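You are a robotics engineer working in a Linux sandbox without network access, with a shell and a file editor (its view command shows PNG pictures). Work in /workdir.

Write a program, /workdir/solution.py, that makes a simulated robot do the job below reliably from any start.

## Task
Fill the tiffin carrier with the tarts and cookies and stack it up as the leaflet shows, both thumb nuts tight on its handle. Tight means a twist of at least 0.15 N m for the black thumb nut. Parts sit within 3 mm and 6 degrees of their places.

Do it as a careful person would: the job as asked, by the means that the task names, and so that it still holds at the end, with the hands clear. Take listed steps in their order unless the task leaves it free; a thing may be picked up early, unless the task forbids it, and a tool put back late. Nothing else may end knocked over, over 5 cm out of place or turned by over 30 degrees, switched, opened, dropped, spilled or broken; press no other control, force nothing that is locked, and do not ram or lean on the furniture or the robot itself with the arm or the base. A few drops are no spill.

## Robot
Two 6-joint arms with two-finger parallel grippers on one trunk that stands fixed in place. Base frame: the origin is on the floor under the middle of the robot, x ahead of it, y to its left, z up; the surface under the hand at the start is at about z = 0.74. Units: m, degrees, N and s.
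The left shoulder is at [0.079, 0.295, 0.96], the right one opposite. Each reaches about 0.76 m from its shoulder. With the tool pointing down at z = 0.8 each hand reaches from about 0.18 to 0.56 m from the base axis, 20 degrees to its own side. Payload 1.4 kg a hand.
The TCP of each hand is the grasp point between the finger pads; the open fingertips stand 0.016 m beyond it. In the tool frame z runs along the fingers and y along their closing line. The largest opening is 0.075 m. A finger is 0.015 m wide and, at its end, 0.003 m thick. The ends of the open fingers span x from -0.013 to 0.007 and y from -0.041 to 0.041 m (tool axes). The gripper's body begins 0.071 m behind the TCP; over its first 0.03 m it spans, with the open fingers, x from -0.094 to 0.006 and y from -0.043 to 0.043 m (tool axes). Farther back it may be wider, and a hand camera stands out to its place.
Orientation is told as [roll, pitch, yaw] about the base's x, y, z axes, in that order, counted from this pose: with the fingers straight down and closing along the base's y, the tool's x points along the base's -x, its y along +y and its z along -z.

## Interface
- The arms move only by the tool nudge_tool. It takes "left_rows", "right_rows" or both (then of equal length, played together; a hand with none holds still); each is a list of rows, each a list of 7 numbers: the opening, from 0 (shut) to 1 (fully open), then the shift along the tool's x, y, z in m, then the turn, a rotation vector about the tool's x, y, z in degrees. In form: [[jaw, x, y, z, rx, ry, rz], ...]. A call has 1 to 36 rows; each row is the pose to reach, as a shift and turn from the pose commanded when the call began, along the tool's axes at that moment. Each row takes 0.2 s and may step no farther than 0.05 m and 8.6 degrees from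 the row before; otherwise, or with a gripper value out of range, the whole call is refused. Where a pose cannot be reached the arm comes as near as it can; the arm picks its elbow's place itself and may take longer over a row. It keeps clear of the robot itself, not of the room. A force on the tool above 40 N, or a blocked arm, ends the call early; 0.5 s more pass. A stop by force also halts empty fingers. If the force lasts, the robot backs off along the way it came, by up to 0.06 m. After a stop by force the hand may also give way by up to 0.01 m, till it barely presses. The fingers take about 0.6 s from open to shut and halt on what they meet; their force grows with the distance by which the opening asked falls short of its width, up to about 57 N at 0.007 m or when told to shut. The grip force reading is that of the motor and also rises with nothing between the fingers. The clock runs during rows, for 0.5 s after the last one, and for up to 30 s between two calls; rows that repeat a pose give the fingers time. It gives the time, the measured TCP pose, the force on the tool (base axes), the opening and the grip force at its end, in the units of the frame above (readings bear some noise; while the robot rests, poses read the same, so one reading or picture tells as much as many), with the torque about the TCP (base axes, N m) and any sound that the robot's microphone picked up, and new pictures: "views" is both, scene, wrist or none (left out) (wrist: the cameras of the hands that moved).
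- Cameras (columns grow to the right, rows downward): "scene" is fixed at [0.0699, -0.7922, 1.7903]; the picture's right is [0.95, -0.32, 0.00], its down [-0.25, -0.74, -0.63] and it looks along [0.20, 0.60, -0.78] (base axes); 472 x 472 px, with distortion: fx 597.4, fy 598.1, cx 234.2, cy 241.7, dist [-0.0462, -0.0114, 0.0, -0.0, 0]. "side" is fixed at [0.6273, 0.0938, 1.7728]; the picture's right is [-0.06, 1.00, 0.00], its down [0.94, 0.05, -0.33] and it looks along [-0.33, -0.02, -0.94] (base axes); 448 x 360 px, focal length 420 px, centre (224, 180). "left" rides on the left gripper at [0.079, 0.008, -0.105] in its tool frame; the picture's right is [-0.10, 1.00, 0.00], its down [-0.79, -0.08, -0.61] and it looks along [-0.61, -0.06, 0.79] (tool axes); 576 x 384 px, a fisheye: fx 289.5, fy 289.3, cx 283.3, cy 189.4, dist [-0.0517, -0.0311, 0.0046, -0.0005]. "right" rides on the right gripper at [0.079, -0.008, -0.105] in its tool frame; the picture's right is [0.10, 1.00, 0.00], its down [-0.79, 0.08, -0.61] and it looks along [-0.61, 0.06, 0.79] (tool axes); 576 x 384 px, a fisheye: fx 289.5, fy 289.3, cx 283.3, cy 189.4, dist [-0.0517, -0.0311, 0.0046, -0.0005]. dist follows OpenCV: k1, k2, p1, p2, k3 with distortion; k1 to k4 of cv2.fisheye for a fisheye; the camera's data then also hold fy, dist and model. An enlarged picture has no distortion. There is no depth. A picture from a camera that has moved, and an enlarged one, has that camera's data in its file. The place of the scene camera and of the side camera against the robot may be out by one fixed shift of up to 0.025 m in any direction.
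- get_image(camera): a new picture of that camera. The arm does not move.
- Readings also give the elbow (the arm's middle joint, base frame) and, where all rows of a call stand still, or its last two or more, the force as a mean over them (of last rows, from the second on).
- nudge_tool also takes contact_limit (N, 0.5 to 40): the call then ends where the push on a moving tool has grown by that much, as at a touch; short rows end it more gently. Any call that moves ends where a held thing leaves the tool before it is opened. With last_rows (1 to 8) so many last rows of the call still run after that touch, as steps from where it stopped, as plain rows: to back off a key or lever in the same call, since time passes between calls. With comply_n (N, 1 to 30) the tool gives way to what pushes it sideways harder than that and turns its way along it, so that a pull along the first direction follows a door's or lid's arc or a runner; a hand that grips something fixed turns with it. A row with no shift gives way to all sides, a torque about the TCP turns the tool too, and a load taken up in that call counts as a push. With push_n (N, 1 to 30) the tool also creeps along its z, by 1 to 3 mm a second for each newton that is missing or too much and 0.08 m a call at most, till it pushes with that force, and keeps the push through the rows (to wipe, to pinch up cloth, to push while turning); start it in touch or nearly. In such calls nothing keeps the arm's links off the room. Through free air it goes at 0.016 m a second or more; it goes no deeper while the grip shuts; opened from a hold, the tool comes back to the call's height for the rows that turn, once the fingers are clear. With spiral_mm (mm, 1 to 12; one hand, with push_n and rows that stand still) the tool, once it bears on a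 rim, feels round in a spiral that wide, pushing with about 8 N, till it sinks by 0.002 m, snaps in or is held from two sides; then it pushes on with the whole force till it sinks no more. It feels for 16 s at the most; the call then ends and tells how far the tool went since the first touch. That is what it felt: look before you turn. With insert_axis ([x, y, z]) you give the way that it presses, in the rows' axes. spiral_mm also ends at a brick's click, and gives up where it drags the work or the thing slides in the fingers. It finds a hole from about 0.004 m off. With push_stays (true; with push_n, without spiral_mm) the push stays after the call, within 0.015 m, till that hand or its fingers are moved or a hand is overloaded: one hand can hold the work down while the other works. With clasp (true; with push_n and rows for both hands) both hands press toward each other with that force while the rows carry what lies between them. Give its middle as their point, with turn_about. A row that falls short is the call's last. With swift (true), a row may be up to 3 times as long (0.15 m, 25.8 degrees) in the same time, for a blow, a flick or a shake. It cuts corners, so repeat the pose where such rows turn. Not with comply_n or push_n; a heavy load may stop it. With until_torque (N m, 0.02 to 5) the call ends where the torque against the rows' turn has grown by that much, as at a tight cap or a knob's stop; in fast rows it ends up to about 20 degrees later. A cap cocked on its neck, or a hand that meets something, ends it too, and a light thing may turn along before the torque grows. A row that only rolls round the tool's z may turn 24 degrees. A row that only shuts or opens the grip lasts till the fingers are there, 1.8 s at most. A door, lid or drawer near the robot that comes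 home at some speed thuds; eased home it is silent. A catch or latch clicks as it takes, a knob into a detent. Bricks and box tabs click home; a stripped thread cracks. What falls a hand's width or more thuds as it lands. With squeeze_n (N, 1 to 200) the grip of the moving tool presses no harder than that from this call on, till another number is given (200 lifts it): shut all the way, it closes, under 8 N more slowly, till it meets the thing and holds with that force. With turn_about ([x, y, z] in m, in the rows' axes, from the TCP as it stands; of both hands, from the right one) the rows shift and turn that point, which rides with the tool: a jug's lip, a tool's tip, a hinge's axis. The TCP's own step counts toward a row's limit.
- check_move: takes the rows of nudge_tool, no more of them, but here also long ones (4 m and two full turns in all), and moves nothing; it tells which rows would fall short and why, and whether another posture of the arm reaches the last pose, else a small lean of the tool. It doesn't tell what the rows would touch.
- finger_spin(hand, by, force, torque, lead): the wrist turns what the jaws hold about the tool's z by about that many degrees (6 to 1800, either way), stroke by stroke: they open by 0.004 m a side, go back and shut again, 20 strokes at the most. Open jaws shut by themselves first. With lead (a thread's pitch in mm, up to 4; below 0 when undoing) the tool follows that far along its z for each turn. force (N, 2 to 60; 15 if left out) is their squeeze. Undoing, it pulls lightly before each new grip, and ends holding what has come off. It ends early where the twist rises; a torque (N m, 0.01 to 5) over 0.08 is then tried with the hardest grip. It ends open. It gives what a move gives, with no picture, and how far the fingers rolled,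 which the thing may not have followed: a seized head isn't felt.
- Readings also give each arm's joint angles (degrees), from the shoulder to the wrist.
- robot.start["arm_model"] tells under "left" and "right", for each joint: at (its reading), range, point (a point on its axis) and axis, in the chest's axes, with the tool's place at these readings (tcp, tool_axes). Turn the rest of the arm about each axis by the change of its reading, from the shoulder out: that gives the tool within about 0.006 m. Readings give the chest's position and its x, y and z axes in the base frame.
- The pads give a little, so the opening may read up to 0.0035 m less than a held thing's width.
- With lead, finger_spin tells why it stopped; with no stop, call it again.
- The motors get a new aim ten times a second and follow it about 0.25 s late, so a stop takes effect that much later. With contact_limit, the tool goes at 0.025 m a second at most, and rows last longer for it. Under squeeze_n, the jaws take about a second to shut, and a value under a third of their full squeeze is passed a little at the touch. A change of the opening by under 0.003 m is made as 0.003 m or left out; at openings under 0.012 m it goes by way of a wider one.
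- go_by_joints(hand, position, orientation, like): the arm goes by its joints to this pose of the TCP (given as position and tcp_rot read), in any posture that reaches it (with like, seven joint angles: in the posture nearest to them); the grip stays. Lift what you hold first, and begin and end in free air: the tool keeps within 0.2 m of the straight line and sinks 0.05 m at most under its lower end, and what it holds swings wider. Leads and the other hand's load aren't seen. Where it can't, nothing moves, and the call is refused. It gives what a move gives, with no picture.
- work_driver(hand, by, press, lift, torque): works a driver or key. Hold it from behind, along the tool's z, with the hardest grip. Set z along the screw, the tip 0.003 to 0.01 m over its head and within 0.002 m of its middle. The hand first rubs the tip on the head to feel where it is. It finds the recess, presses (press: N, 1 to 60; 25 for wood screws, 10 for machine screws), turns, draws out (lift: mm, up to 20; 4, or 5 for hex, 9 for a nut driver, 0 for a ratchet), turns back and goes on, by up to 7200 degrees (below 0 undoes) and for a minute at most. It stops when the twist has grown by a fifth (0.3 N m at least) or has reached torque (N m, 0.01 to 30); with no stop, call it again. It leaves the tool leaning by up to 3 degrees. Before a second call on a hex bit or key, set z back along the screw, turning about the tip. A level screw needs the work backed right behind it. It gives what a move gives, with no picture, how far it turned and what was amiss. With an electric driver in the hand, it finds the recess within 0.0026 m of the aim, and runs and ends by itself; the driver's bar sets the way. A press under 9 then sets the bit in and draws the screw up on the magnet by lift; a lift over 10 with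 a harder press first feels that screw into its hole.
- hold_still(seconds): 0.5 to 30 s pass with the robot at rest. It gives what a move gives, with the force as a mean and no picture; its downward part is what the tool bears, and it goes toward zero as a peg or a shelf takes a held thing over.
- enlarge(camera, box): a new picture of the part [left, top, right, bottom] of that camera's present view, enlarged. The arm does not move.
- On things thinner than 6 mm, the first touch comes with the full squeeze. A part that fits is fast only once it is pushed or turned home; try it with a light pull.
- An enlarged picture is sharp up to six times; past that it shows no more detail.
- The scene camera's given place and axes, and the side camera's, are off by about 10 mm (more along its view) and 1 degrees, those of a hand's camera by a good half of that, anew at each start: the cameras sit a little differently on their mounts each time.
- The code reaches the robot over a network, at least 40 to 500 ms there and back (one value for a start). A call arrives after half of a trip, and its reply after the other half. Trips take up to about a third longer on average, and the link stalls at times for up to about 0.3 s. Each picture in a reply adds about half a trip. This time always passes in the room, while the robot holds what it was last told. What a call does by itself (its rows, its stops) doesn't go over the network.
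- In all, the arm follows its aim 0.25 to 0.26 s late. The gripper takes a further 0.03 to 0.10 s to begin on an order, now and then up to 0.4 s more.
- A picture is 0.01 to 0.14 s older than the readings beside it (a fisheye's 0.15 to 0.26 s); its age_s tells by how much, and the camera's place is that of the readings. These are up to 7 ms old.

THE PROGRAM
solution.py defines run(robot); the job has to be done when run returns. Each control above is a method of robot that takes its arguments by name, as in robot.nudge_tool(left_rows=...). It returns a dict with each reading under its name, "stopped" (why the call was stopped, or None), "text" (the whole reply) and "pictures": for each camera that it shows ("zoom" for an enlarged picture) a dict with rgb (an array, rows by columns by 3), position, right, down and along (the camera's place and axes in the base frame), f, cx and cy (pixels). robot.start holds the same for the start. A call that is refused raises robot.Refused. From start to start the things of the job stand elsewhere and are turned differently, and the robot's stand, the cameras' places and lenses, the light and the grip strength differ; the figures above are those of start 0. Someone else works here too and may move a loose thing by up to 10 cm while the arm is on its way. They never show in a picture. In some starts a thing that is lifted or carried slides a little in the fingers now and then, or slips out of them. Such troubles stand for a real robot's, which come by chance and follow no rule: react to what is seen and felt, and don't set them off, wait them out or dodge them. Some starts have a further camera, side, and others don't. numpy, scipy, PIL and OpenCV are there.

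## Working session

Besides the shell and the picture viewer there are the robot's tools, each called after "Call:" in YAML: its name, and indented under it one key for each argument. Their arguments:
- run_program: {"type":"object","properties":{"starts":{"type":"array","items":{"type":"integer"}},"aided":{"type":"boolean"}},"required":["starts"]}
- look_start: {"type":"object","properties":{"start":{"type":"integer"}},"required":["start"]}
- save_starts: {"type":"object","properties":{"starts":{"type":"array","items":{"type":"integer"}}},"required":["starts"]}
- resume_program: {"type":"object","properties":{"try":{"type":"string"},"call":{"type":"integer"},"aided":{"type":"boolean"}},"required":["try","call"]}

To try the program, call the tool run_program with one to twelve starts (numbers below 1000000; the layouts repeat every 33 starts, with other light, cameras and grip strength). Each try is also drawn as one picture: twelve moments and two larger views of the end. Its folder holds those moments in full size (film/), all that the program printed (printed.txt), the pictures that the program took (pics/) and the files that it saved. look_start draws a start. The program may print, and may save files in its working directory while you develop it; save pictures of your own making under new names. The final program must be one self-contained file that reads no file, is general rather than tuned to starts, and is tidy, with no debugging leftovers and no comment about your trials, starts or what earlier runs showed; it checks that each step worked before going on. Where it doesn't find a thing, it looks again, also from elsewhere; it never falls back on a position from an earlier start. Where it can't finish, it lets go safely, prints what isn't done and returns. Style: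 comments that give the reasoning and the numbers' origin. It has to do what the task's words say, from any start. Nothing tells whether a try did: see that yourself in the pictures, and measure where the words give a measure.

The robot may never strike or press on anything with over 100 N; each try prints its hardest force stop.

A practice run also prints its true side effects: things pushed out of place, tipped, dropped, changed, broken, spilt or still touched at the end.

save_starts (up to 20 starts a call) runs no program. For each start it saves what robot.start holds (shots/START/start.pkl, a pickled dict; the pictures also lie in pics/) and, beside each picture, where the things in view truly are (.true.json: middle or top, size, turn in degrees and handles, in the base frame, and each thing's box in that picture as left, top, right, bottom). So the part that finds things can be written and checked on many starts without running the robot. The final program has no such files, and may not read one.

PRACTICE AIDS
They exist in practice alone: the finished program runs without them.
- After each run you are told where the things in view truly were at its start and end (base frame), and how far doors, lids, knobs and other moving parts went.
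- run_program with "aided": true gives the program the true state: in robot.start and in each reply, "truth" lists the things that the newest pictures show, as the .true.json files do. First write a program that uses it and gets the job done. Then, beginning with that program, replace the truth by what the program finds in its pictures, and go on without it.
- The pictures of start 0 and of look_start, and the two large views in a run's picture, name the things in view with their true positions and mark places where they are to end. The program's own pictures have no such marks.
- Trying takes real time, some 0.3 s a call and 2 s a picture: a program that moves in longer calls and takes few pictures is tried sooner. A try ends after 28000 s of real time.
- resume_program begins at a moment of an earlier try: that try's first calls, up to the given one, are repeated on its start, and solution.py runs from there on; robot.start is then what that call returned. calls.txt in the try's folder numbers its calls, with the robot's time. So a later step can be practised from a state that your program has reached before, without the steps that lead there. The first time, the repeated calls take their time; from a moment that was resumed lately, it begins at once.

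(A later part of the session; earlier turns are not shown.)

```bash
cd /workdir && cat src/a_geom* src/b_shapes* src/c_view*
```

```text
import math
from functools import partial

import cv2
import numpy as np
from scipy.spatial import ConvexHull
from scipy.spatial.transform import Rotation

# ---------------------------------------------------------------------------------------------
# Poses. A pose is a 4 x 4 matrix; lengths are in metres and angles in degrees.
# ---------------------------------------------------------------------------------------------
MM = 1e-3
UP = np.array([0.0, 0.0, 1.0])
TABLE = 0.74  # height of the table, as the task gives it
BEAM_FACE, BEAM_LEVELS = 0.162, (0.8, 0.847)  # the beam that carries the arms, as its own cameras show it
TOOL_DOWN = np.diag([-1.0, 1.0, -1.0, 1.0])  # the tool at roll = pitch = yaw = 0


class Failed(Exception):
    """A step could not be done."""


class Lost(Failed):
    """A part is not where it was believed to be."""


def turn(x=0.0, y=0.0, z=0.0):
    """The pose that turns by this rotation vector."""
    T = np.eye(4)
    T[:3, :3] = cv2.Rodrigues(np.radians([x, y, z]))[0]
    return T


def shift(x=0.0, y=0.0, z=0.0):
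    T = np.eye(4)
    T[:3, 3] = x, y, z
    return T


def inv(T):
    return np.linalg.inv(T)


def apply(T, points):
    return np.asarray(points) @ T[:3, :3].T + T[:3, 3]


def pos(T):
    return T[:3, 3].copy()


def norm(v):
    return np.linalg.norm(v, axis=-1)


def dot(a, b):
    return (a * b).sum(-1)


def unit(v):
    return v / (np.linalg.norm(v, axis=-1, keepdims=True) + 1e-12)


def wrap(angle, period=360.0):
    return (angle + period / 2) % period - period / 2


def heading(v):
    return math.degrees(math.atan2(v[1], v[0]))


def lean(T):
    """How far a pose's z axis is from straight up."""
    return math.degrees(math.acos(np.clip(T[2, 2], -1, 1)))


def nudged(T, d):
    """T shifted by d[:3] and turned about its own origin by d[3:], both along the outer axes."""
    out = turn(*d[3:]) @ T
    out[:3, 3] = T[:3, 3] + d[:3]
    return out


def gap(T0, T1):
    """The six numbers d for which nudged(T0, d) is T1."""
    rotation = Rotation.from_matrix(T1[:3, :3] @ T0[:3, :3].T)
    return np.r_[pos(T1) - pos(T0), rotation.as_rotvec(degrees=True)]


def raised(T, height):
    return shift(z=height) @ T


def lifted(T, height):
    """Tool poses (one or many) raised by height; by the robot's beam they come forward, too, out from under it."""
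    T = raised(T, height)
    T[..., 0, 3] += np.clip(BEAM_FACE + 0.033 - T[..., 0, 3], 0, 0.6 * height)
    return T


def flat(point, yaw=0.0):
    return shift(*point) @ turn(z=yaw)


def levelled(T):
    """T set upright, with its place and its yaw kept."""
    return flat(pos(T), heading(T[:3, 0]))


def tool(point, yaw, tilt=0.0, roll=0.0):
    """A tool pose; tilt swings the fingers from straight down toward the direction yaw."""
    return flat(point, yaw) @ turn(y=-tilt) @ turn(x=roll) @ TOOL_DOWN


def grid(*axes):
    return np.stack(np.meshgrid(*axes, indexing="ij"), -1).reshape(-1, len(axes))


def span(half, step):
    """Evenly spaced values from -half to half, zero among them."""
    n = int(round(half / step))
    return np.arange(-n, n + 1) * step


# ---------------------------------------------------------------------------------------------
# Shapes. All sizes were measured in enlarged pictures of the parts and are written in mm.
# A part's origin is the middle of its underside; its x axis runs through its two eyes.
# ---------------------------------------------------------------------------------------------
class Round:
    """A turned solid with the outline [(radius, z), ...]; bore makes it a tube."""

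    def __init__(self, outline, bore=0.0, marks=(), rims=True):
        self.r, self.z = np.array(outline, float).T * MM
        self.bore = bore * MM
        self.circles = list(marks) + (list(outline) if rims else [])
        if bore:
            self.circles.append((bore, outline[-1][1]))

    def edges(self, eye):
        found = []
        for r, z in self.circles:
            a = np.linspace(0, 2 * np.pi, max(16, int(r * 4)), endpoint=False)
            c, s = np.cos(a), np.sin(a)
            found.append((np.c_[r * c, r * s, z + 0 * a] * MM, np.c_[-s, c, 0 * a]))
        for r0, r1, z0, z1 in zip(self.r, self.r[1:], self.z, self.z[1:]):
            # A cone's outline is the pair of lines whose tangent planes hold the eye.
            cosine = (r0 + (r1 - r0) * (eye[2] - z0) / (z1 - z0)) / math.hypot(*eye[:2])
            if abs(cosine) < 1 and z1 - z0 > 2 * MM:
                for a in math.atan2(eye[1], eye[0]) + np.array([-1, 1]) * math.acos(cosine):
                    c, s = math.cos(a), math.sin(a)
                    found.append(line([r0 * c, r0 * s, z0], [r1 * c, r1 * s, z1]))
        return found

    def holds(self, points, skin):
        r, z = np.hypot(points[..., 0], points[..., 1]), points[..., 2]
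        inside = (z > self.z[0] + skin) & (z < self.z[-1] - skin) & (r < np.interp(z, self.z, self.r) - skin)
        return inside & (r > self.bore + skin) if self.bore else inside

    def balls(self):
        """Rows of x, y, z, radius: small balls that fill the solid's surface."""
        ball = min(1.5 * MM if self.bore else 3 * MM, self.r.min(), (self.z[-1] - self.z[0]) / 2)
        rows = []
        for z in np.linspace(self.z[0] + ball, self.z[-1] - ball, 2 + int((self.z[-1] - self.z[0]) / (5 * MM))):
            r = np.interp(z, self.z, self.r) - ball
            lid = not self.bore and z > self.z[-1] - ball * 1.01
            for radius in np.arange(r, -1e-9, -7 * MM) if lid else [r]:
                a = np.linspace(0, 2 * np.pi, 1 + int(radius * 1.4 / MM), endpoint=False)
                rows.append(np.c_[radius * np.cos(a), radius * np.sin(a), z + 0 * a])
        centres = np.concatenate(rows)
        return np.c_[centres, np.full(len(centres), ball)]


class Block:
    def __init__(self, x, y, z, drawn=(0, 1, 2)):
        self.low, self.high = np.sort(np.array([x, y, z], float) * MM).T
        self.drawn = drawn  # the axes along which its edges show

    def edges(self, eye):
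        found = []
        for axis in self.drawn:
            for corner in grid(*[[self.low[k]] if k == axis else [self.low[k], self.high[k]] for k in range(3)]):
                found.append(line(corner, np.where(np.arange(3) == axis, self.high, corner)))
        return found

    def holds(self, points, skin):
        return ((points > self.low + skin) & (points < self.high - skin)).all(-1)

    def balls(self):
        ball = min(3 * MM, (self.high - self.low).min() / 2)
        centres = grid(*[np.linspace(a + ball, b - ball, 1 + math.ceil((b - a - 2 * ball) / (5 * MM) - 1e-6))
                         for a, b in zip(self.low, self.high)])
        return np.c_[centres, np.full(len(centres), ball)]


class Placed:
    """A solid set at the pose T."""

    def __init__(self, solid, T):
        self.solid, self.T, self.back = solid, T, inv(T)

    def edges(self, eye):
        return [(apply(self.T, X), along @ self.T[:3, :3].T) for X, along in self.solid.edges(apply(self.back, eye))]

    def holds(self, points, skin):
        return self.solid.holds(apply(self.back, points), skin)

    def balls(self):
        return moved_balls(self.T, self.solid.balls())


def moved_balls(T, balls):
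    return np.c_[apply(T, balls[:, :3]), balls[:, 3]]


def line(a, b):
    """Points about 1.5 mm apart between a and b, and the direction at each."""
    a, b = np.array(a, float), np.array(b, float)
    n = max(1, round(norm(b - a) / (1.5 * MM)))
    return a + ((np.arange(n) + 0.5) / n)[:, None] * (b - a), np.tile(unit(b - a), (n, 1))


class Shape:
    def __init__(self, *solids):
        self.solids = solids
        balls = [s.balls() for s in solids]
        self.bounds = [((b[:, 2] - b[:, 3]).min(), (b[:, 2] + b[:, 3]).max()) for b in balls]
        self.balls = np.concatenate(balls)
        self.low = (self.balls[:, :3] - self.balls[:, 3:]).min(0)
        self.high = (self.balls[:, :3] + self.balls[:, 3:]).max(0)
        self.middle = (self.low + self.high) / 2
        self.radius = (norm(self.balls[:, :3] - self.middle) + self.balls[:, 3]).max()

    def edges(self, eye):
        found = [e for s in self.solids for e in s.edges(eye)]
        return np.concatenate([e[0] for e in found]), np.concatenate([e[1] for e in found])

    def hides(self, points, eye):
        """Which of the points the shape hides from the eye (all in the shape's frame)."""
        way = unit(eye - points)
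        with np.errstate(divide="ignore", invalid="ignore"):
            t = (np.stack([self.low, self.high])[:, None] - points) / way
        first, last = np.maximum(t.min(0).max(1), 0.0), t.max(0).min(1)
        hidden = np.zeros(len(points), bool)
        near = np.flatnonzero(last > first)
        if len(near):
            # Short steps where the ray sets out, so that an edge is hidden by its own solid.
            steps = np.r_[0.7, 1.4, np.arange(2.5, (last - first)[near].max() / MM + 1, 1.6)] * MM
            P = points[near, None] + (first[near, None] + steps)[..., None] * way[near, None]
            for solid, (low, high) in zip(self.solids, self.bounds):
                ray, step = np.nonzero((P[..., 2] > low) & (P[..., 2] < high) & ~hidden[near, None])
                hidden[near[ray[solid.holds(P[ray, step], 0.12 * MM)]]] = True
        return hidden


ROD_X, ROD_TOP = 66 * MM, 126 * MM
BASE_HEIGHT, TIER_HEIGHT, TIER_FLOOR = 8 * MM, 30 * MM, 4 * MM
BOARD_HEIGHT = 8 * MM
SIDES = (-1, 1)


def at_rods(solid):
    return [Placed(solid, shift(ROD_X * s)) for s in SIDES]


def eyes(z0, z1):
    return at_rods(Round([(9, z0), (9, z1)], bore=3.6))


SHAPES = {
    "base": Shape(Round([(56, 0), (56, 8)]),
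                  *[Block((55 * s, 75 * s), (-10, 10), (0, 7), drawn=(0, 1)) for s in SIDES],
                  *at_rods(Round([(3, 7), (3, 124.6), (2, 126)], marks=[(3, 111.5)]))),
    "tier": Shape(Round([(56, 0), (56, 29.8)], bore=53, marks=[(56, 27), (53, 4)]),
                  Round([(54, 0), (54, 4)], rims=False),
                  Block((-53, 53), (-1.5, 1.5), (3, 13), drawn=(0,)),
                  Block((-1.5, 1.5), (-53, 53), (3, 13), drawn=(1,)), *eyes(21, 28.5)),
    "lid": Shape(Round([(56, 0), (56, 4)]), Round([(4, 3), (4, 15)], rims=False),
                 Round([(9.8, 14.4), (9.8, 24.5), (7, 28)]), *eyes(0, 7.5)),
    "handle": Shape(*[Block((26.5 * s, 58 * s), (-6.8, 6.8), (0, 3), drawn=(0,)) for s in SIDES],
                    *[Block((26.5 * s, 28.8 * s), (-6.8, 6.8), (0, 55.5), drawn=(1, 2)) for s in SIDES],
                    Placed(Round([(7.5, -26), (9, -10), (9, 10), (7.5, 26)], rims=False), shift(z=49.5 * MM) @ turn(y=90)),
                    *eyes(0, 5.5)),
    "nut": Shape(Round([(8, 0), (8, 6.5)]), Round([(11.85, 6), (11.85, 17)], bore=3.2)),
    "pastry": Shape(Round([(13, 0), (14.9, 13.6), (13.1, 18.1), (8.4, 20.1)])),
    # The label printer is no part of the job, but it stands among the pastries. Its label sticks out in front.
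    "printer": Shape(Block((-54, 54), (-60, 60), (0, 72)), Block((-88, -54), (-33, 33), (68, 72), drawn=())),
}

# The outline of one finger as its camera sees it: x, distance from the pad's face, z (tool axes).
FINGER_CORNERS = np.array([[5.7, 0, 13.5], [-4.7, 0, 13.2], [-17.8, 0.1, -1.3], [-48, 2.2, -34.5],
                           [5.8, 2.7, 14.3], [5.8, 7.7, -12.9], [5.8, 18.9, -39.7]]) * MM
FINGER_EDGES = ((0, 1), (1, 2), (2, 3), (4, 5), (5, 6), (0, 4))
# The finger in slices: z, its front and its thickness there. Its back is at x = 6 throughout.
FINGER_SLICES = ((16.3, -6, 2.8), (-10.4, -30, 7.7), (-35, -53, 18.2), (-50, -94, 22), (-72, -95, 28))
TIP = np.array([0.0, 0.0, 16 * MM])  # the middle between the fingertips
CAMERA = np.array([0.079, 0.0, -0.105])
OPEN = 0.075
FAR = 0.02  # more room than this is as good as any


class Gripper:
    """The hand at one opening, as convex pieces in the tool frame."""
    known = {}

    @classmethod
    def at(cls, opening):
        key = round(opening / MM)
        if key not in cls.known:
            cls.known[key] = cls(key)
        return cls.known[key]

    def __init__(self, opening_mm):
        half = opening_mm / 2
        pieces = [[(x, s * (half + y), z) for z, front, thick in pair for x in (front, 6) for y in (0, thick)]
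                  for s in SIDES for pair in zip(FINGER_SLICES, FINGER_SLICES[1:])]
        pieces.append(grid((-95, 6), (-47, 47), (-105, -68)))  # the racks that drive the fingers
        ring = np.radians(np.arange(0, 360, 45))
        pieces.append([(-44 + 33 * math.cos(a), 33 * math.sin(a), z) for a in ring for z in (-100, -230)])  # motors
        self.seen = [np.array(p, float) * MM for p in pieces[:-1]]
        pieces.append(grid((-20, 80), (-14, 14), (-127, -112)))  # the camera's stick
        pieces.append([(87 + x, y, -119 + z) for x, z in ((19, 0), (0, 19), (-19, 0), (0, -19)) for y in (-22, 22)])
        self.corners = np.concatenate([np.array(p, float) * MM for p in pieces])
        faces = [np.unique(ConvexHull(np.array(p, float) * MM).equations.round(6), axis=0) for p in pieces]
        self.faces = np.concatenate(faces).astype(np.float32)
        self.middle, self.half = (self.corners.max(0) + self.corners.min(0)) / 2, np.ptp(self.corners, axis=0) / 2
        self.first_face = np.cumsum([0] + [len(f) for f in faces[:-1]])

    def clearance(self, T, balls):
        """The least distance, up to FAR, of the hand at pose T from the balls; it errs on the small side."""
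        P = (balls[:, :3] - T[:3, 3]) @ T[:3, :3]
        near = (abs(P - self.middle) < self.half + FAR + balls[:, 3:]).all(1)
        outside = P[near].astype(np.float32) @ self.faces[:, :3].T + self.faces[:, 3]
        return (np.maximum.reduceat(outside, self.first_face, axis=1).min(1) - balls[near, 3]).min(initial=FAR)

    def lowest(self, T):
        """How low the hand may come at T, allowing for its tilt being off by 1.7 degrees."""
        return (T[..., 2, :3] @ self.corners.T - 0.03 * norm(self.corners - TIP)).min(-1) + T[..., 2, 3]


# ---------------------------------------------------------------------------------------------
# Pictures, and fitting shapes to their edges.
# ---------------------------------------------------------------------------------------------
def reported_camera(picture):
    T = shift(*picture["position"])
    axes = np.array([picture["right"], picture["down"], picture["along"]], float).T
    T[:3, :3] = Rotation.from_matrix(axes).as_matrix()
    return T


class View:
    """A picture of a hand's camera (plain fisheye or enlarged) with the camera's pose T."""

    def __init__(self, picture, T):
        self.rgb, self.T = np.asarray(picture["rgb"]), T
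        self.f = np.array([picture["f"], picture.get("fy", picture["f"])])
        self.centre = np.array([picture["cx"], picture["cy"]]) - 0.5  # pixel middles at whole numbers
        self.dist = picture["dist"] if picture.get("model") == "fisheye" else None
        self.size = np.array(self.rgb.shape[1::-1])
        # On a log scale an edge is as strong in shade as in light.
        self.log = np.log(self.rgb.astype(np.float32) + 14)
        self.blocked = np.zeros(self.rgb.shape[:2], np.uint8)
        self.edge_maps = {}

    @property
    def eye(self):
        return self.T[:3, 3]

    def bend(self, angle):
        t, k = np.minimum(angle, 1.35) ** 2, self.dist
        return 1 + t * (k[0] + t * (k[1] + t * (k[2] + t * k[3])))

    def project(self, points):
        v = (np.asarray(points) - self.eye) @ self.T[:3, :3]
        if self.dist is None:
            return v[..., :2] / np.maximum(v[..., 2:], 1e-4) * self.f + self.centre
        out = np.hypot(v[..., :1], v[..., 1:2]) + 1e-12
        angle = np.arctan2(out, v[..., 2:])
        return v[..., :2] / out * angle * self.bend(angle) * self.f + self.centre

    def rays(self, pixels):
        x = (np.asarray(pixels, float) - self.centre) / self.f
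        if self.dist is None:
            v = unit(np.concatenate([x, np.ones_like(x[..., :1])], -1))
        else:
            angle = out = norm(x)[..., None] + 1e-12
            for _ in range(15):
                angle = out / self.bend(angle)
            v = np.concatenate([x / out * np.sin(angle), np.cos(angle)], -1)
        return v @ self.T[:3, :3].T

    def on_level(self, pixels, z):
        way = self.rays(pixels)
        return self.eye + way * (z - self.eye[2]) / np.minimum(way[..., 2:], -1e-3)

    def shows(self, points, margin=3):
        """Which points are inside the picture and not behind the hand or the robot's beam."""
        u, way = self.project(points), self.eye - points
        ok = ((u > margin) & (u < self.size - 1 - margin)).all(-1)
        ok &= way @ self.T[:3, 2] < -0.5 * norm(way)  # the lens's rim is smeared
        for z in BEAM_LEVELS:
            ok &= (self.eye[2] < z) | (points[..., 2] > z) | (way[..., 0] * (z - points[..., 2]) > way[..., 2] * (BEAM_FACE - points[..., 0]))
        u = np.where(ok[..., None], u, 0).astype(int)
        return ok & (self.blocked[u[..., 1], u[..., 0]] == 0)

    def block(self, corners, grow=2):
        """Mark a convex thing as hiding what is behind it."""
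        t = np.linspace(0, 0.5, 3)[:, None, None, None]
        P = (corners[:, None] * t + corners[None] * (1 - t)).reshape(-1, 3)
        outline = cv2.convexHull(np.clip(self.project(P), -4000, 4000).astype(np.int32))
        cv2.fillConvexPoly(self.blocked, outline, 1)
        cv2.polylines(self.blocked, [outline], True, 1, 2 * grow + 1)

    def sample(self, image, pixels):
        u = np.asarray(pixels, np.float32).reshape(len(pixels), -1, 2)
        out = cv2.remap(image, u[..., 0], u[..., 1], cv2.INTER_LINEAR, borderMode=cv2.BORDER_REPLICATE)
        return out.reshape(pixels.shape[:-1] + image.shape[2:])

    def pixel_motion(self, points):
        """How each point's pixel moves per metre along x, y and z: N x 2 x 3."""
        u = self.project(points)
        return np.stack([(self.project(points + d) - u) / 1e-5 for d in np.eye(3) * 1e-5], -1)

    def edge_map(self, blur):
        """For 8 directions across an edge, how clearly (0 to 255) each pixel lies on such an edge."""
        blur = round(max(1.0, blur) * 2) / 2
        if blur not in self.edge_maps:
            smooth = cv2.GaussianBlur(self.log, (0, 0), blur)
            gx, gy = (cv2.Sobel(smooth, -1, *d) * (blur * 2.5 / 8) for d in ((1, 0), (0, 1)))
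            xx, xy, yy = (gx * gx).sum(2), (gx * gy).sum(2), (gy * gy).sum(2)
            maps = []
            for a in np.arange(8) * np.pi / 8:
                c, s = math.cos(a), math.sin(a)
                across = np.maximum(xx * c * c + 2 * xy * c * s + yy * s * s, 0)
                along = np.maximum(xx + yy - across, 0)
                step = np.maximum(np.sqrt(across) - np.sqrt(along), 0)
                maps.append((255 * step / (step + 0.12) + 0.5).astype(np.uint8))
            self.edge_maps[blur] = np.array(maps)
        return self.edge_maps[blur]

    def find_edges(self, pixels, normals, reach):
        """From each pixel, the distance along its normal to the likeliest edge, and how clear that is."""
        step = np.maximum(reach / 10, 0.5)[:, None]
        k = np.arange(-12, 13)
        tangents = normals[:, ::-1] * [1, -1]
        line_ = pixels[:, None] + (k * step)[..., None] * normals[:, None]
        profile = np.mean([self.sample(self.log, line_ + o * tangents[:, None]) for o in (-2, -1, 0, 1, 2)], 0)
        rise = norm(profile[:, 2:] - profile[:, :-2])
        inner = rise[:, 1:-1]
        clear = inner / (inner + 0.08) * ((inner > rise[:, :-2]) & (inner >= rise[:, 2:]))
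        best = (clear * np.exp(-2 * (k[2:-2] * step / reach[:, None]) ** 2)).argmax(1)
        rows = np.arange(len(pixels))
        a, b, c = rise[rows, best], rise[rows, best + 1], rise[rows, best + 2]
        between = np.clip(0.5 * (a - c) / np.minimum(a - 2 * b + c, -1e-6), -0.5, 0.5)
        return (k[2:-2][best] + between) * step[:, 0], np.clip(clear[rows, best] * 1.5 - 0.3, 0, 1)


class Thing:
    def __init__(self, name, kind, T, shape=None):
        self.name, self.kind, self.T = name, kind, T
        self.shape = shape or SHAPES[kind]
        self.doubt = 0.0  # how unlike its name it looked from afar
        self.small = kind in ("pastry", "nut")
        self.examined = not self.small  # whether its name and its way up are known

    def at(self, T):
        return Thing(self.name, self.kind, T, self.shape)

    @property
    def middle(self):
        return apply(self.T, self.shape.middle)

    def balls(self):
        return moved_balls(self.T, self.shape.balls)

    def corners(self, grow=0.0):
        return apply(self.T, grid(*zip(self.shape.low - grow, self.shape.high + grow)))

    def outline(self, view, others=(), spacing=3.0):
        """The edge points that the view shows, with their directions, in the thing's own frame."""
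        eye = apply(inv(self.T), view.eye)
        X, along = self.shape.edges(eye)
        world = apply(self.T, X)
        keep = np.flatnonzero(view.shows(world))
        if len(keep):
            walked = np.cumsum(np.r_[0, np.minimum(norm(np.diff(view.project(world[keep]), axis=0)), spacing)])
            keep = keep[np.unique(walked // (spacing * 0.999), return_index=True)[1]]
            keep = keep[~self.shape.hides(X[keep], eye)]
        for other in others:
            keep = keep[~other.shape.hides(apply(inv(other.T), world[keep]), apply(inv(other.T), view.eye))]
        return X[keep], along[keep]

    def outlines(self, views, others=()):
        found = [(view, self.outline(view, others)) for view in views]
        return [(view, outline) for view, outline in found if len(outline[0]) >= 4]


def project_outline(view, T, outline, pivot):
    """Pixels, normals, pixels per metre, and the pixels' motion (N x 2 x 6) as the thing moves about pivot."""
    X = apply(T, outline[0])
    motion = view.pixel_motion(X)
    tangents = unit(np.einsum("nij,nj->ni", motion, outline[1] @ T[:3, :3].T))
    normals = tangents[:, ::-1] * [-1, 1]
    turning = np.cross((X - pivot)[:, None], motion) * math.radians(1)
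    scale = norm(np.einsum("nij,ni->nj", motion, normals))
    return view.project(X), normals, scale, np.concatenate([motion, turning], -1)


def edge_equations(view, T, outline, pivot, reach):
    """Weighted equations A d = b that pull an outline onto the edges within reach, and each point's support."""
    pixels, normals, scale, motion = project_outline(view, T, outline, pivot)
    reach_px = np.maximum(reach * scale, 1.5)
    offset, clear = view.find_edges(pixels, normals, reach_px)
    noise = 0.5 + 0.25 * MM * scale  # half a pixel, and a quarter mm for the shapes' sizes
    weight = np.sqrt(clear / (1 + (offset / (0.4 * reach_px)) ** 2)) / noise
    support = clear * np.exp(-0.5 * (offset / noise) ** 2)
    return np.einsum("ni,nij->nj", normals, motion) * weight[:, None], offset * weight, support


def search(T, outlines, pivot, steps, blur, keep=3):
    """Of the candidate moves (rows of six) about pivot, the few that put the outlines best on edges, with their scores."""
    total, count = np.zeros(len(steps), np.float32), 0
    for view, outline in outlines:
        few = slice(None, None, 1 + len(outline[0]) // 260)
        pixels, normals, scale, motion = project_outline(view, T, (outline[0][few], outline[1][few]), pivot)
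        maps = view.edge_map(blur * np.median(scale))
        direction = np.round(np.arctan2(normals[:, 1], normals[:, 0]) * 8 / np.pi).astype(int) % 8
        for i in range(0, len(steps), 1000):
            u = (steps[i:i + 1000] @ motion.reshape(-1, 6).T).reshape(-1, len(pixels), 2) + pixels + 0.5
            u = np.clip(u, 0, view.size - 1).astype(np.int32)
            total[i:i + 1000] += maps[direction, u[..., 1], u[..., 0]].sum(1) / 255
        count += len(pixels)
    best = []
    size = np.r_[1, 1, 1, [math.radians(0.05)] * 3]  # a degree moves a point 50 mm out by 0.9 mm
    while len(best) < keep and total.max() > 0:
        best.append((steps[total.argmax()], total.max() / count))
        total[norm((steps - best[-1][0]) * size) < 4 * blur] = 0
    return best


def moved(T, pivot, d):
    """T after the move d about the point pivot."""
    return shift(*(pivot + d[:3])) @ turn(*d[3:]) @ shift(*-pivot) @ T


def refine(T, outlines, prior, spread, middle, reaches):
    """Pull a pose onto the edges; prior and spread say where it is expected and how surely."""
    support = np.zeros(1)
    for reach in reaches:
        pivot = apply(T, middle)
        parts = [edge_equations(view, T, outline, pivot, reach * MM) for view, outline in outlines]
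        A, b, support = (np.concatenate(p) for p in zip(*parts))
        back = gap(T @ shift(*middle), prior @ shift(*middle))
        # Neighbouring points err alike, so four of them count as one.
        d = np.linalg.solve(A.T @ A / 4 + np.diag(1 / spread ** 2), A.T @ b / 4 + back / spread ** 2)
        T = moved(T, pivot, d)
    return T, float(support.mean())


def fit(thing, views, spread, others=(), steps=None, blur=0.7 * MM):
    """The thing's pose in these views and the share (0 to 1) of its outline that edges bear out.

    spread holds the expected errors of thing.T (three shifts, three turns); steps are the moves to try first.
    """
    spread, middle = np.array(spread, float), thing.shape.middle
    seen = thing.outlines(views, others)
    if sum(len(o[0]) for _, o in seen) < 16:
        return thing.T, 0.0
    starts = [np.zeros(6)] + ([] if steps is None else [d for d, _ in search(thing.T, seen, thing.middle, steps, blur)])
    tries = [refine(moved(thing.T, thing.middle, d), seen, thing.T, spread, middle, (2, 1.4, 1)) for d in starts]
    T = max(tries, key=lambda t: t[1])[0]
    seen = thing.at(T).outlines(views, others)
    if not seen:
        return thing.T, 0.0
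    return refine(T, seen, thing.T, spread, middle, (1.4, 1, 0.7, 0.7))


def steps_around(view, point, across, deep, step, yaw=0.0, yaw_step=1.5):
    """Candidate moves: fine across the line of sight, coarse along it, and turns about the vertical."""
    sight = unit(point - view.eye)
    right = unit(np.cross(sight, view.T[:3, 1]))
    g = grid(span(across, step), span(across, step), span(deep, 3 * step), span(yaw, yaw_step))
    return np.c_[g[:, :3] @ np.array([right, np.cross(sight, right), sight]), np.zeros((len(g), 2)), g[:, 3]]
```

```bash
cd /workdir && cat src/d_arm* src/e_grasp*
```

```text
# ---------------------------------------------------------------------------------------------
# The arms.
# ---------------------------------------------------------------------------------------------
JOINTS = [0, 1, 3, 4, 5, 6]  # the third of the seven readings is no joint on this arm
BENT_ELBOW = 20.0  # the elbow reads 14 degrees when straight; near that it is slow to answer
FRICTION = np.array([0.2, 0.3, 0.22, 0.22, 0.22, 0.22])  # degrees that each joint trails its aim by, as read
# A sway of the aims that dies away leaves each joint in the middle of that band; with these signs the
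# joints' sways mostly cancel at the fingers.
SHAKE = np.outer([0.5, -0.5, 0.4, -0.35, 0.3, -0.25, 0.2, -0.1, 0], [1, 1, -1, 1, 1, 1])


class Kinematics:
    """A waist, three parallel pitch joints, a wrist swing and a roll; the last two axes meet."""

    def __init__(self, model, chest):
        self.at = np.array(model["at"], float)[JOINTS]
        self.limits = np.array(model["range"], float)[JOINTS]
        self.limits[2, 0] = BENT_ELBOW
        self.points = points = np.array(model["point"], float)[JOINTS] + chest
        self.axes = unit(np.array(model["axis"], float)[JOINTS])
        self.home = shift(*(np.array(model["tcp"]) + chest))
        self.home[:3, :3] = Rotation.from_matrix(np.array(model["tool_axes"]).T).as_matrix()
        self.waist = points[0]
        wrist = points[5] + self.axes[5] * ((points[4] - points[5]) @ self.axes[5])
        self.wrist = apply(inv(self.home), wrist)
        out = np.cross(self.axes[1], UP)
        shoulder, elbow, bend, end = (complex((p - self.waist) @ out, p[2]) for p in (*points[1:4], wrist))
        self.shoulder, self.links = shoulder, (abs(elbow - shoulder), abs(bend - elbow), abs(end - bend))
        self.signs = np.sign([self.axes[0, 2], -1, 1, 1, self.axes[4] @ out, -self.axes[5, 2]])
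        self.zero = np.zeros(6)
        self.zero = self.solve(self.home) - self.at

    def forward(self, angles):
        T = np.eye(4)
        for point, axis, angle in zip(self.points, self.axes, angles - self.at):
            joint = turn(*axis * angle)
            joint[:3, 3] = point - joint[:3, :3] @ point
            T = T @ joint
        return T @ self.home

    def solve(self, T):
        """The joint angles, elbow up, for one tool pose or many; out of reach the arm is straight."""
        x, y, fingers = T[..., :3, 0], T[..., :3, 1], T[..., :3, 2]
        wrist = T[..., :3, :3] @ self.wrist + T[..., :3, 3]
        level = (wrist - self.waist) * [1, 1, 0]
        out = unit(level)
        left = np.cross(UP, out)
        swing_axis = unit(np.cross(fingers, left))
        pitch = np.arctan2(fingers[..., 2], dot(fingers, out))  # the last link points the way the fingers do
        upper, fore, last = self.links
        reach = norm(level) + 1j * wrist[..., 2] - last * np.exp(1j * pitch) - self.shoulder
        elbow = np.arccos(np.clip((abs(reach) ** 2 - upper ** 2 - fore ** 2) / (2 * upper * fore), -1, 1))
        rise = np.angle(reach) + np.arctan2(fore * np.sin(elbow), upper + fore * np.cos(elbow))
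        angles = [np.arctan2(out[..., 1], out[..., 0]), rise, elbow, rise - elbow - pitch,
                  np.arcsin(dot(fingers, left)), np.arctan2(dot(y, swing_axis), -dot(x, swing_axis))]
        return np.degrees(np.stack(angles, -1)) * self.signs - self.zero


class Arm:
    """One arm with its gripper and its camera. Its poses are true ones, as far as it is calibrated."""

    def __init__(self, robot, side):
        self.robot, self.side = robot, side
        self.kin = Kinematics(robot.start["arm_model"][side], np.array(robot.start["chest position"]))
        self.load = self.held = self.grasp = None  # the part in the hand, its pose in the tool frame, and how it was taken
        self.take(robot.start)
        self.opening = OPEN
        self.lead = np.zeros(6)  # how far each joint's aim is ahead of the joint
        self.lens = View(robot.start["pictures"][side], np.eye(4))
        self.mount = self.told_mount = inv(self.read) @ reported_camera(robot.start["pictures"][side])
        self.set_errors(np.zeros(9))

    def set_errors(self, errors):
        """Six errors of the joints' readings, and the error of the tool's place in the start posture."""
        self.errors = errors
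        self.offset = shift(*(errors[6:] + pos(self.kin.home) - pos(self.kin.forward(self.kin.at + errors[:6]))))

    def find_mount(self, pictures):
        """The camera sits up to a centimetre off its told place; the fingers' outline in its pictures tells how."""
        sides = [FINGER_CORNERS * [1, s, 1] + [0, s * self.width / 2, 0] for s in SIDES]
        lines = [line(corners[a], corners[b]) for corners in sides for a, b in FINGER_EDGES]
        outline = tuple(np.concatenate(part) for part in zip(*lines))
        seen = [(View(picture, self.told_mount), outline) for picture in pictures]
        eye, still = pos(self.told_mount), np.eye(4)
        steps = steps_around(seen[0][0], TIP, 15 * MM, 15 * MM, MM)
        spread = np.array([5 * MM] * 3 + [0.35] * 3)
        tries = [refine(shift(*d[:3]), seen, still, spread, eye, (2, 2, 1.4, 1, 1, 0.7, 0.7))
                 for d, _ in search(still, seen, eye, steps, 0.7 * MM)]
        self.mount = inv(max(tries, key=lambda t: t[1])[0]) @ self.told_mount

    def take(self, reply):
        self.read = shift(*reply[self.side + "_position"]) @ TOOL_DOWN
        self.read[:3, :3] = Rotation.from_euler("xyz", reply[self.side + "_tcp_rot"], degrees=True).as_matrix() @ self.read[:3, :3]
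        self.angles = self.kin.solve(self.read)
        self.width = reply[self.side + "_grip_width"]
        self.reply = reply
        if self.load:
            self.load.T = self.T @ self.held

    def pose_at(self, angles):
        return self.offset @ self.kin.forward(angles + self.errors[:6])

    def angles_for(self, T):
        return self.kin.solve(inv(self.offset) @ T) - self.errors[:6]

    @property
    def T(self):
        return self.pose_at(self.angles)

    def margin(self, T):
        """Degrees that the joints have to spare at T (one pose or many); those of a nearly straight elbow count for less."""
        angles = self.angles_for(T)
        return np.minimum((angles - self.kin.limits[:, 0]) * [1, 1, 0.6, 1, 1, 1], self.kin.limits[:, 1] - angles).min(-1)

    def within_reach(self, T):
        """T, moved toward or away from the waist just as far as the arm needs."""
        out = unit((pos(T) - self.kin.waist) * [1, 1, 0])
        poses = np.array([shift(*out * d) @ T for d in sorted(span(0.15, 0.005), key=abs)])
        return poses[np.minimum(self.margin(poses), 3).argmax()]

    def call(self, name, **arguments):
        reply = getattr(self.robot, name)(**arguments)
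        self.take(reply)
        return reply

    def play(self, steps, **options):
        """Play rows, given as poses relative to the tool; tells whether they ran to their end."""
        rows = [[self.opening / OPEN, *pos(S), *Rotation.from_matrix(S[:3, :3]).as_rotvec(degrees=True)] for S in steps]
        reply = self.call("nudge_tool", **{self.side + "_rows": np.round(rows, 6).tolist()}, **options)
        if self.load and "left the tool" in (reply["stopped"] or ""):
            raise Lost("the %s slipped in the fingers" % self.load.name)
        return not reply["stopped"]

    def follow(self, path, pace=0.03, rest=1, shake=False, **options):
        """Go through the poses at up to pace (m) a row, setting out and arriving gently.

        Rows are reckoned from the measured pose, so whatever the soft joints fell short by is made up.
        """
        path = [self.T, *path]
        gaps = [gap(a, b) for a, b in zip(path, path[1:])]
        rows = np.cumsum([0] + [max(norm(d[:3]) / pace, norm(d[3:]) / 7, 1e-6) for d in gaps])
        count = math.ceil(rows[-1] + min(2.4, 2 * rows[-1]))
        strides = [min(1, 0.3 * (k + 1), 0.3 * (count - k)) for k in range(count)]
        angles = self.angles
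        push = np.clip(abs(self.angles_for(path[-1]) - angles) / FRICTION - 1, 0, 1)  # small moves would overshoot
        aims = [self.kin.forward(angles + self.lead)]
        for at in np.cumsum(strides) / sum(strides) * rows[-1]:
            i = min(np.searchsorted(rows, at) - 1, len(gaps) - 1)
            before, angles = angles, self.angles_for(nudged(path[i], gaps[i] * (at - rows[i]) / (rows[i + 1] - rows[i])))
            # A joint that turns back stays put until its aim has crossed the band of its friction.
            self.lead = np.clip(self.lead + push * (angles - before), -FRICTION, FRICTION)
            aims.append(self.kin.forward(angles + self.lead))
        if shake:
            aims += [self.kin.forward(angles + sway) for sway in SHAKE]
        aims += aims[-1:] * rest
        done = all(self.play([inv(aims[i]) @ T for T in aims[i + 1:i + 37]], **options) for i in range(0, len(aims) - 1, 36))
        self.lead = np.zeros(6) if shake else np.clip(self.lead + angles - self.angles, -FRICTION, FRICTION)
        return done

    def settle(self, T, within=0.5 * MM, tries=4):
        """Close the last millimetres to T, which friction and sag leave."""
        for _ in range(tries):
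            d = gap(self.T @ shift(*TIP), T @ shift(*TIP))
            if norm(d[:3]) < within and norm(d[3:]) < 0.5:
                break
            self.follow([T], rest=0, shake=True)

    def play_poses(self, start, poses, **options):
        """Move the aim as from start through the poses; unlike follow, this keeps up any push that is on."""
        aims = [self.kin.forward(angles) for angles in self.angles_for(np.array([start, *poses]))]
        return self.play([inv(aims[0]) @ T for T in aims[1:]], **options)

    def grip(self, opening, rows=3, **options):
        self.opening = opening
        self.play([np.eye(4)] * rows, **options)

    def picture(self):
        return self.robot.get_image(camera=self.side)["pictures"][self.side]

    def look(self, around=None):
        """A view from this hand's camera; enlarged to the points around, if given."""
        if around is None:
            return self.view_of(self.picture(), self.width)
        self.lens.T = self.T @ self.mount
        u = np.clip(self.lens.project(around), 0, self.lens.size - 1)
        middle, half = (u.min(0) + u.max(0)) / 2, max(np.ptp(u, axis=0).max() / 2, 40)
        box = np.r_[np.maximum(middle - half, 0), np.minimum(middle + half, self.lens.size)]
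        return self.view_of(self.robot.enlarge(camera=self.side, box=box.astype(int).tolist())["pictures"]["zoom"], self.width)

    def view_of(self, picture, opening):
        angles = self.kin.solve(reported_camera(picture) @ inv(self.told_mount))
        T = self.pose_at(angles)
        view = View(picture, T @ self.mount)
        view.arm, view.angles = self, angles
        for piece in Gripper.at(opening).seen:
            view.block(apply(T, piece))
        return view


# ---------------------------------------------------------------------------------------------
# Grasps, and how well an arm can make them.
# ---------------------------------------------------------------------------------------------
class Grasp:
    """The tool's pose in a part's frame, with the pads' point depth (mm) behind the tips at point (mm)."""

    def __init__(self, point, yaw, tilt, depth, width, spare, roll=0.0, cost=0.0):
        self.T = tool(np.array(point) * MM, yaw, tilt, roll) @ shift(z=depth * MM - TIP[2])
        self.width, self.opening = width * MM, min(OPEN, (width + spare) * MM)
        self.parting = (width + spare / 2) * MM  # enough to let go
        self.cost = cost


def righting(z, width):
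    """Grasps from every side, for a small part that lies on its side or on its head."""
    return [Grasp((0, 0, z), 0, tilt, depth, width, 12, cost=cost)
            for tilt in range(-180, 180, 5) if abs(tilt - 15) > 35 for depth, cost in ((5.5, 1), (3.5, 2.5))]


def stretching(z, width):
    """Shallow grasps with the flattest hand whose camera stays off the table, for a small part at the end of the reach."""
    return [Grasp(turn(z=yaw)[:3, :3] @ [-short, 0, z + higher], yaw, tilt, depth, width, 12, cost=cost) for yaw in (-5, 0, 5)
            for tilt, depth, higher, short, cost in ((50, 4, 0, 0, 6), (53, 3, 1, 0, 12), (55, 2, 3, 0, 18), (55, 1, 3, 2.5, 26))]


TILTS = (0, 10, 20, 30, 40, 47)  # at 55 degrees the camera is down on the table
BACK_TILTS = (-30, -20, -10)  # the other way, the fingers' roots are down on it at 37
GRASPS = {
    # The bare base is light enough to be carried by the top of a rod.
    "base": [Grasp((ROD_X / MM, 0, 105), yaw, tilt, 5, 6, 22, cost=abs(abs(yaw) - 90) / 45)
             for yaw in (-135, -110, -90, -70, 70, 90, 110, 135, 180) for tilt in TILTS],
    # A tier is pinched by a divider, clear of the crossing one, with the tips' lower corner 1 mm over the floor.
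    "tier": [Grasp(turn(z=yaw)[:3, :3] @ [along, 0, 5 + 5.5 * math.sin(math.radians(tilt))], yaw, tilt, 0, 3, 16)
             for yaw in (0, 90) for tilt in TILTS for along in (-15, 19) if along < 0 or tilt >= 20]
            # Its wall gives a worse hold, but one that can be had farther off.
            + [Grasp(turn(z=yaw)[:3, :3] @ [0, 54.5 * side, 24], yaw, tilt, 4, 3, 16, cost=tilt / 6)
               for yaw in range(-60, 61, 15) for side in SIDES for tilt in (40, 47, 52, 57)],
    "lid": [Grasp((0, 0, 19.5), yaw, tilt, 7, 19.6, 16) for yaw in range(0, 180, 15) for tilt in TILTS],
    "handle": [Grasp((0, 0, 47), 90, tilt, 10, 57.6, 16) for tilt in TILTS]
              + [Grasp((0, 0, 49.5), 0, tilt, 8, 18, 16, cost=0.5) for tilt in TILTS],
    "nut": [Grasp((0, 0, 12), 0, tilt, 6, 23.7, 14) for tilt in BACK_TILTS + TILTS] + stretching(12.5, 23.7) + righting(11.5, 23.7),
    # A pastry is held by the rim of its cup. The cup's wall leans by 8 degrees, so the hand may, too.
    "pastry": [Grasp((0, 0, 13.4), 0, tilt, 5.5, 29.4, 12, roll, cost=abs(roll) / 20 + 2 * (tilt < -20))
               for tilt in BACK_TILTS + TILTS for roll in (-8, 0, 8)] + stretching(13.4, 29.4) + righting(12, 29.4),
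}
# A pastry keeps a dent from about 7 N on, and a set squeeze overshoots at the touch. But the pastry gives
# a millimetre for each newton, so the fingers are sent to an opening 3 mm short of its width.
PASTRY_GRIP = 26.4 * MM
SQUEEZE = {"nut": 30}  # any other part gets 200 N, which lifts the limit
ROUND = np.array([turn(z=yaw) for yaw in range(0, 360, 15)])
SYMMETRIES = {kind: ROUND if kind in ("nut", "pastry") else ROUND[::12] for kind in SHAPES}
SLIMMEST = tool([0, 0, 0], 0, 20)[2, :3]  # the tool's direction along which the fingers taper evenly


def near_balls(balls, point, reach=0.27):
    return balls[(norm(balls[:, :3] - point) < reach) & (balls[:, 2] + balls[:, 3] > point[2] - 0.03)]


def in_sight(eye, point, balls):
    """Whether nothing taller than a tier stands between the eye and a small part at point."""
    balls = balls[balls[:, 2] > point[2] + 0.025]
    way = point - eye
    along = np.clip((balls[:, :3] - eye) @ way / (way @ way), 0, 1)
    return (norm(balls[:, :3] - eye - along[:, None] * way) > balls[:, 3] + along * 0.012).all()


def best_pose(arm, poses, opening, balls, lift, extra=0.0, watched=None):
    """The cost and the index of the cheapest of these tool poses; the cost grows as room and reach run out."""
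    hand = Gripper.at(opening)
    above = hand.lowest(poses) > TABLE
    if not above.any():
        return np.inf, None
    angles, margin = arm.angles_for(poses), np.minimum(arm.margin(poses), arm.margin(lifted(poses, lift)))
    costs = extra + (np.maximum(16 - margin, 0) / 12) ** 2 + ((angles[:, 4] - 90) / 45) ** 2 + (angles[:, 5] / 130) ** 2
    costs += 2 * (1 - poses[:, 2, :3] @ SLIMMEST) + 0.4 * np.minimum(abs(angles - arm.angles).max(1) / 40, 1)
    costs[(margin < 0) | ~above] = np.inf
    best = np.inf, None
    for i in np.argsort(costs):
        if costs[i] >= best[0]:
            break
        room = hand.clearance(poses[i], balls)
        cost = costs[i] + (max(7 * MM - room, 0) / (2.5 * MM)) ** 2
        if watched is not None and cost < best[0]:
            cost += 6 * sum(not in_sight(pos(lifted(poses[i], h) @ arm.mount), watched, balls) for h in (lift, lift / 3))
        if room > -MM and cost < best[0]:
            best = cost, i
    return best
```

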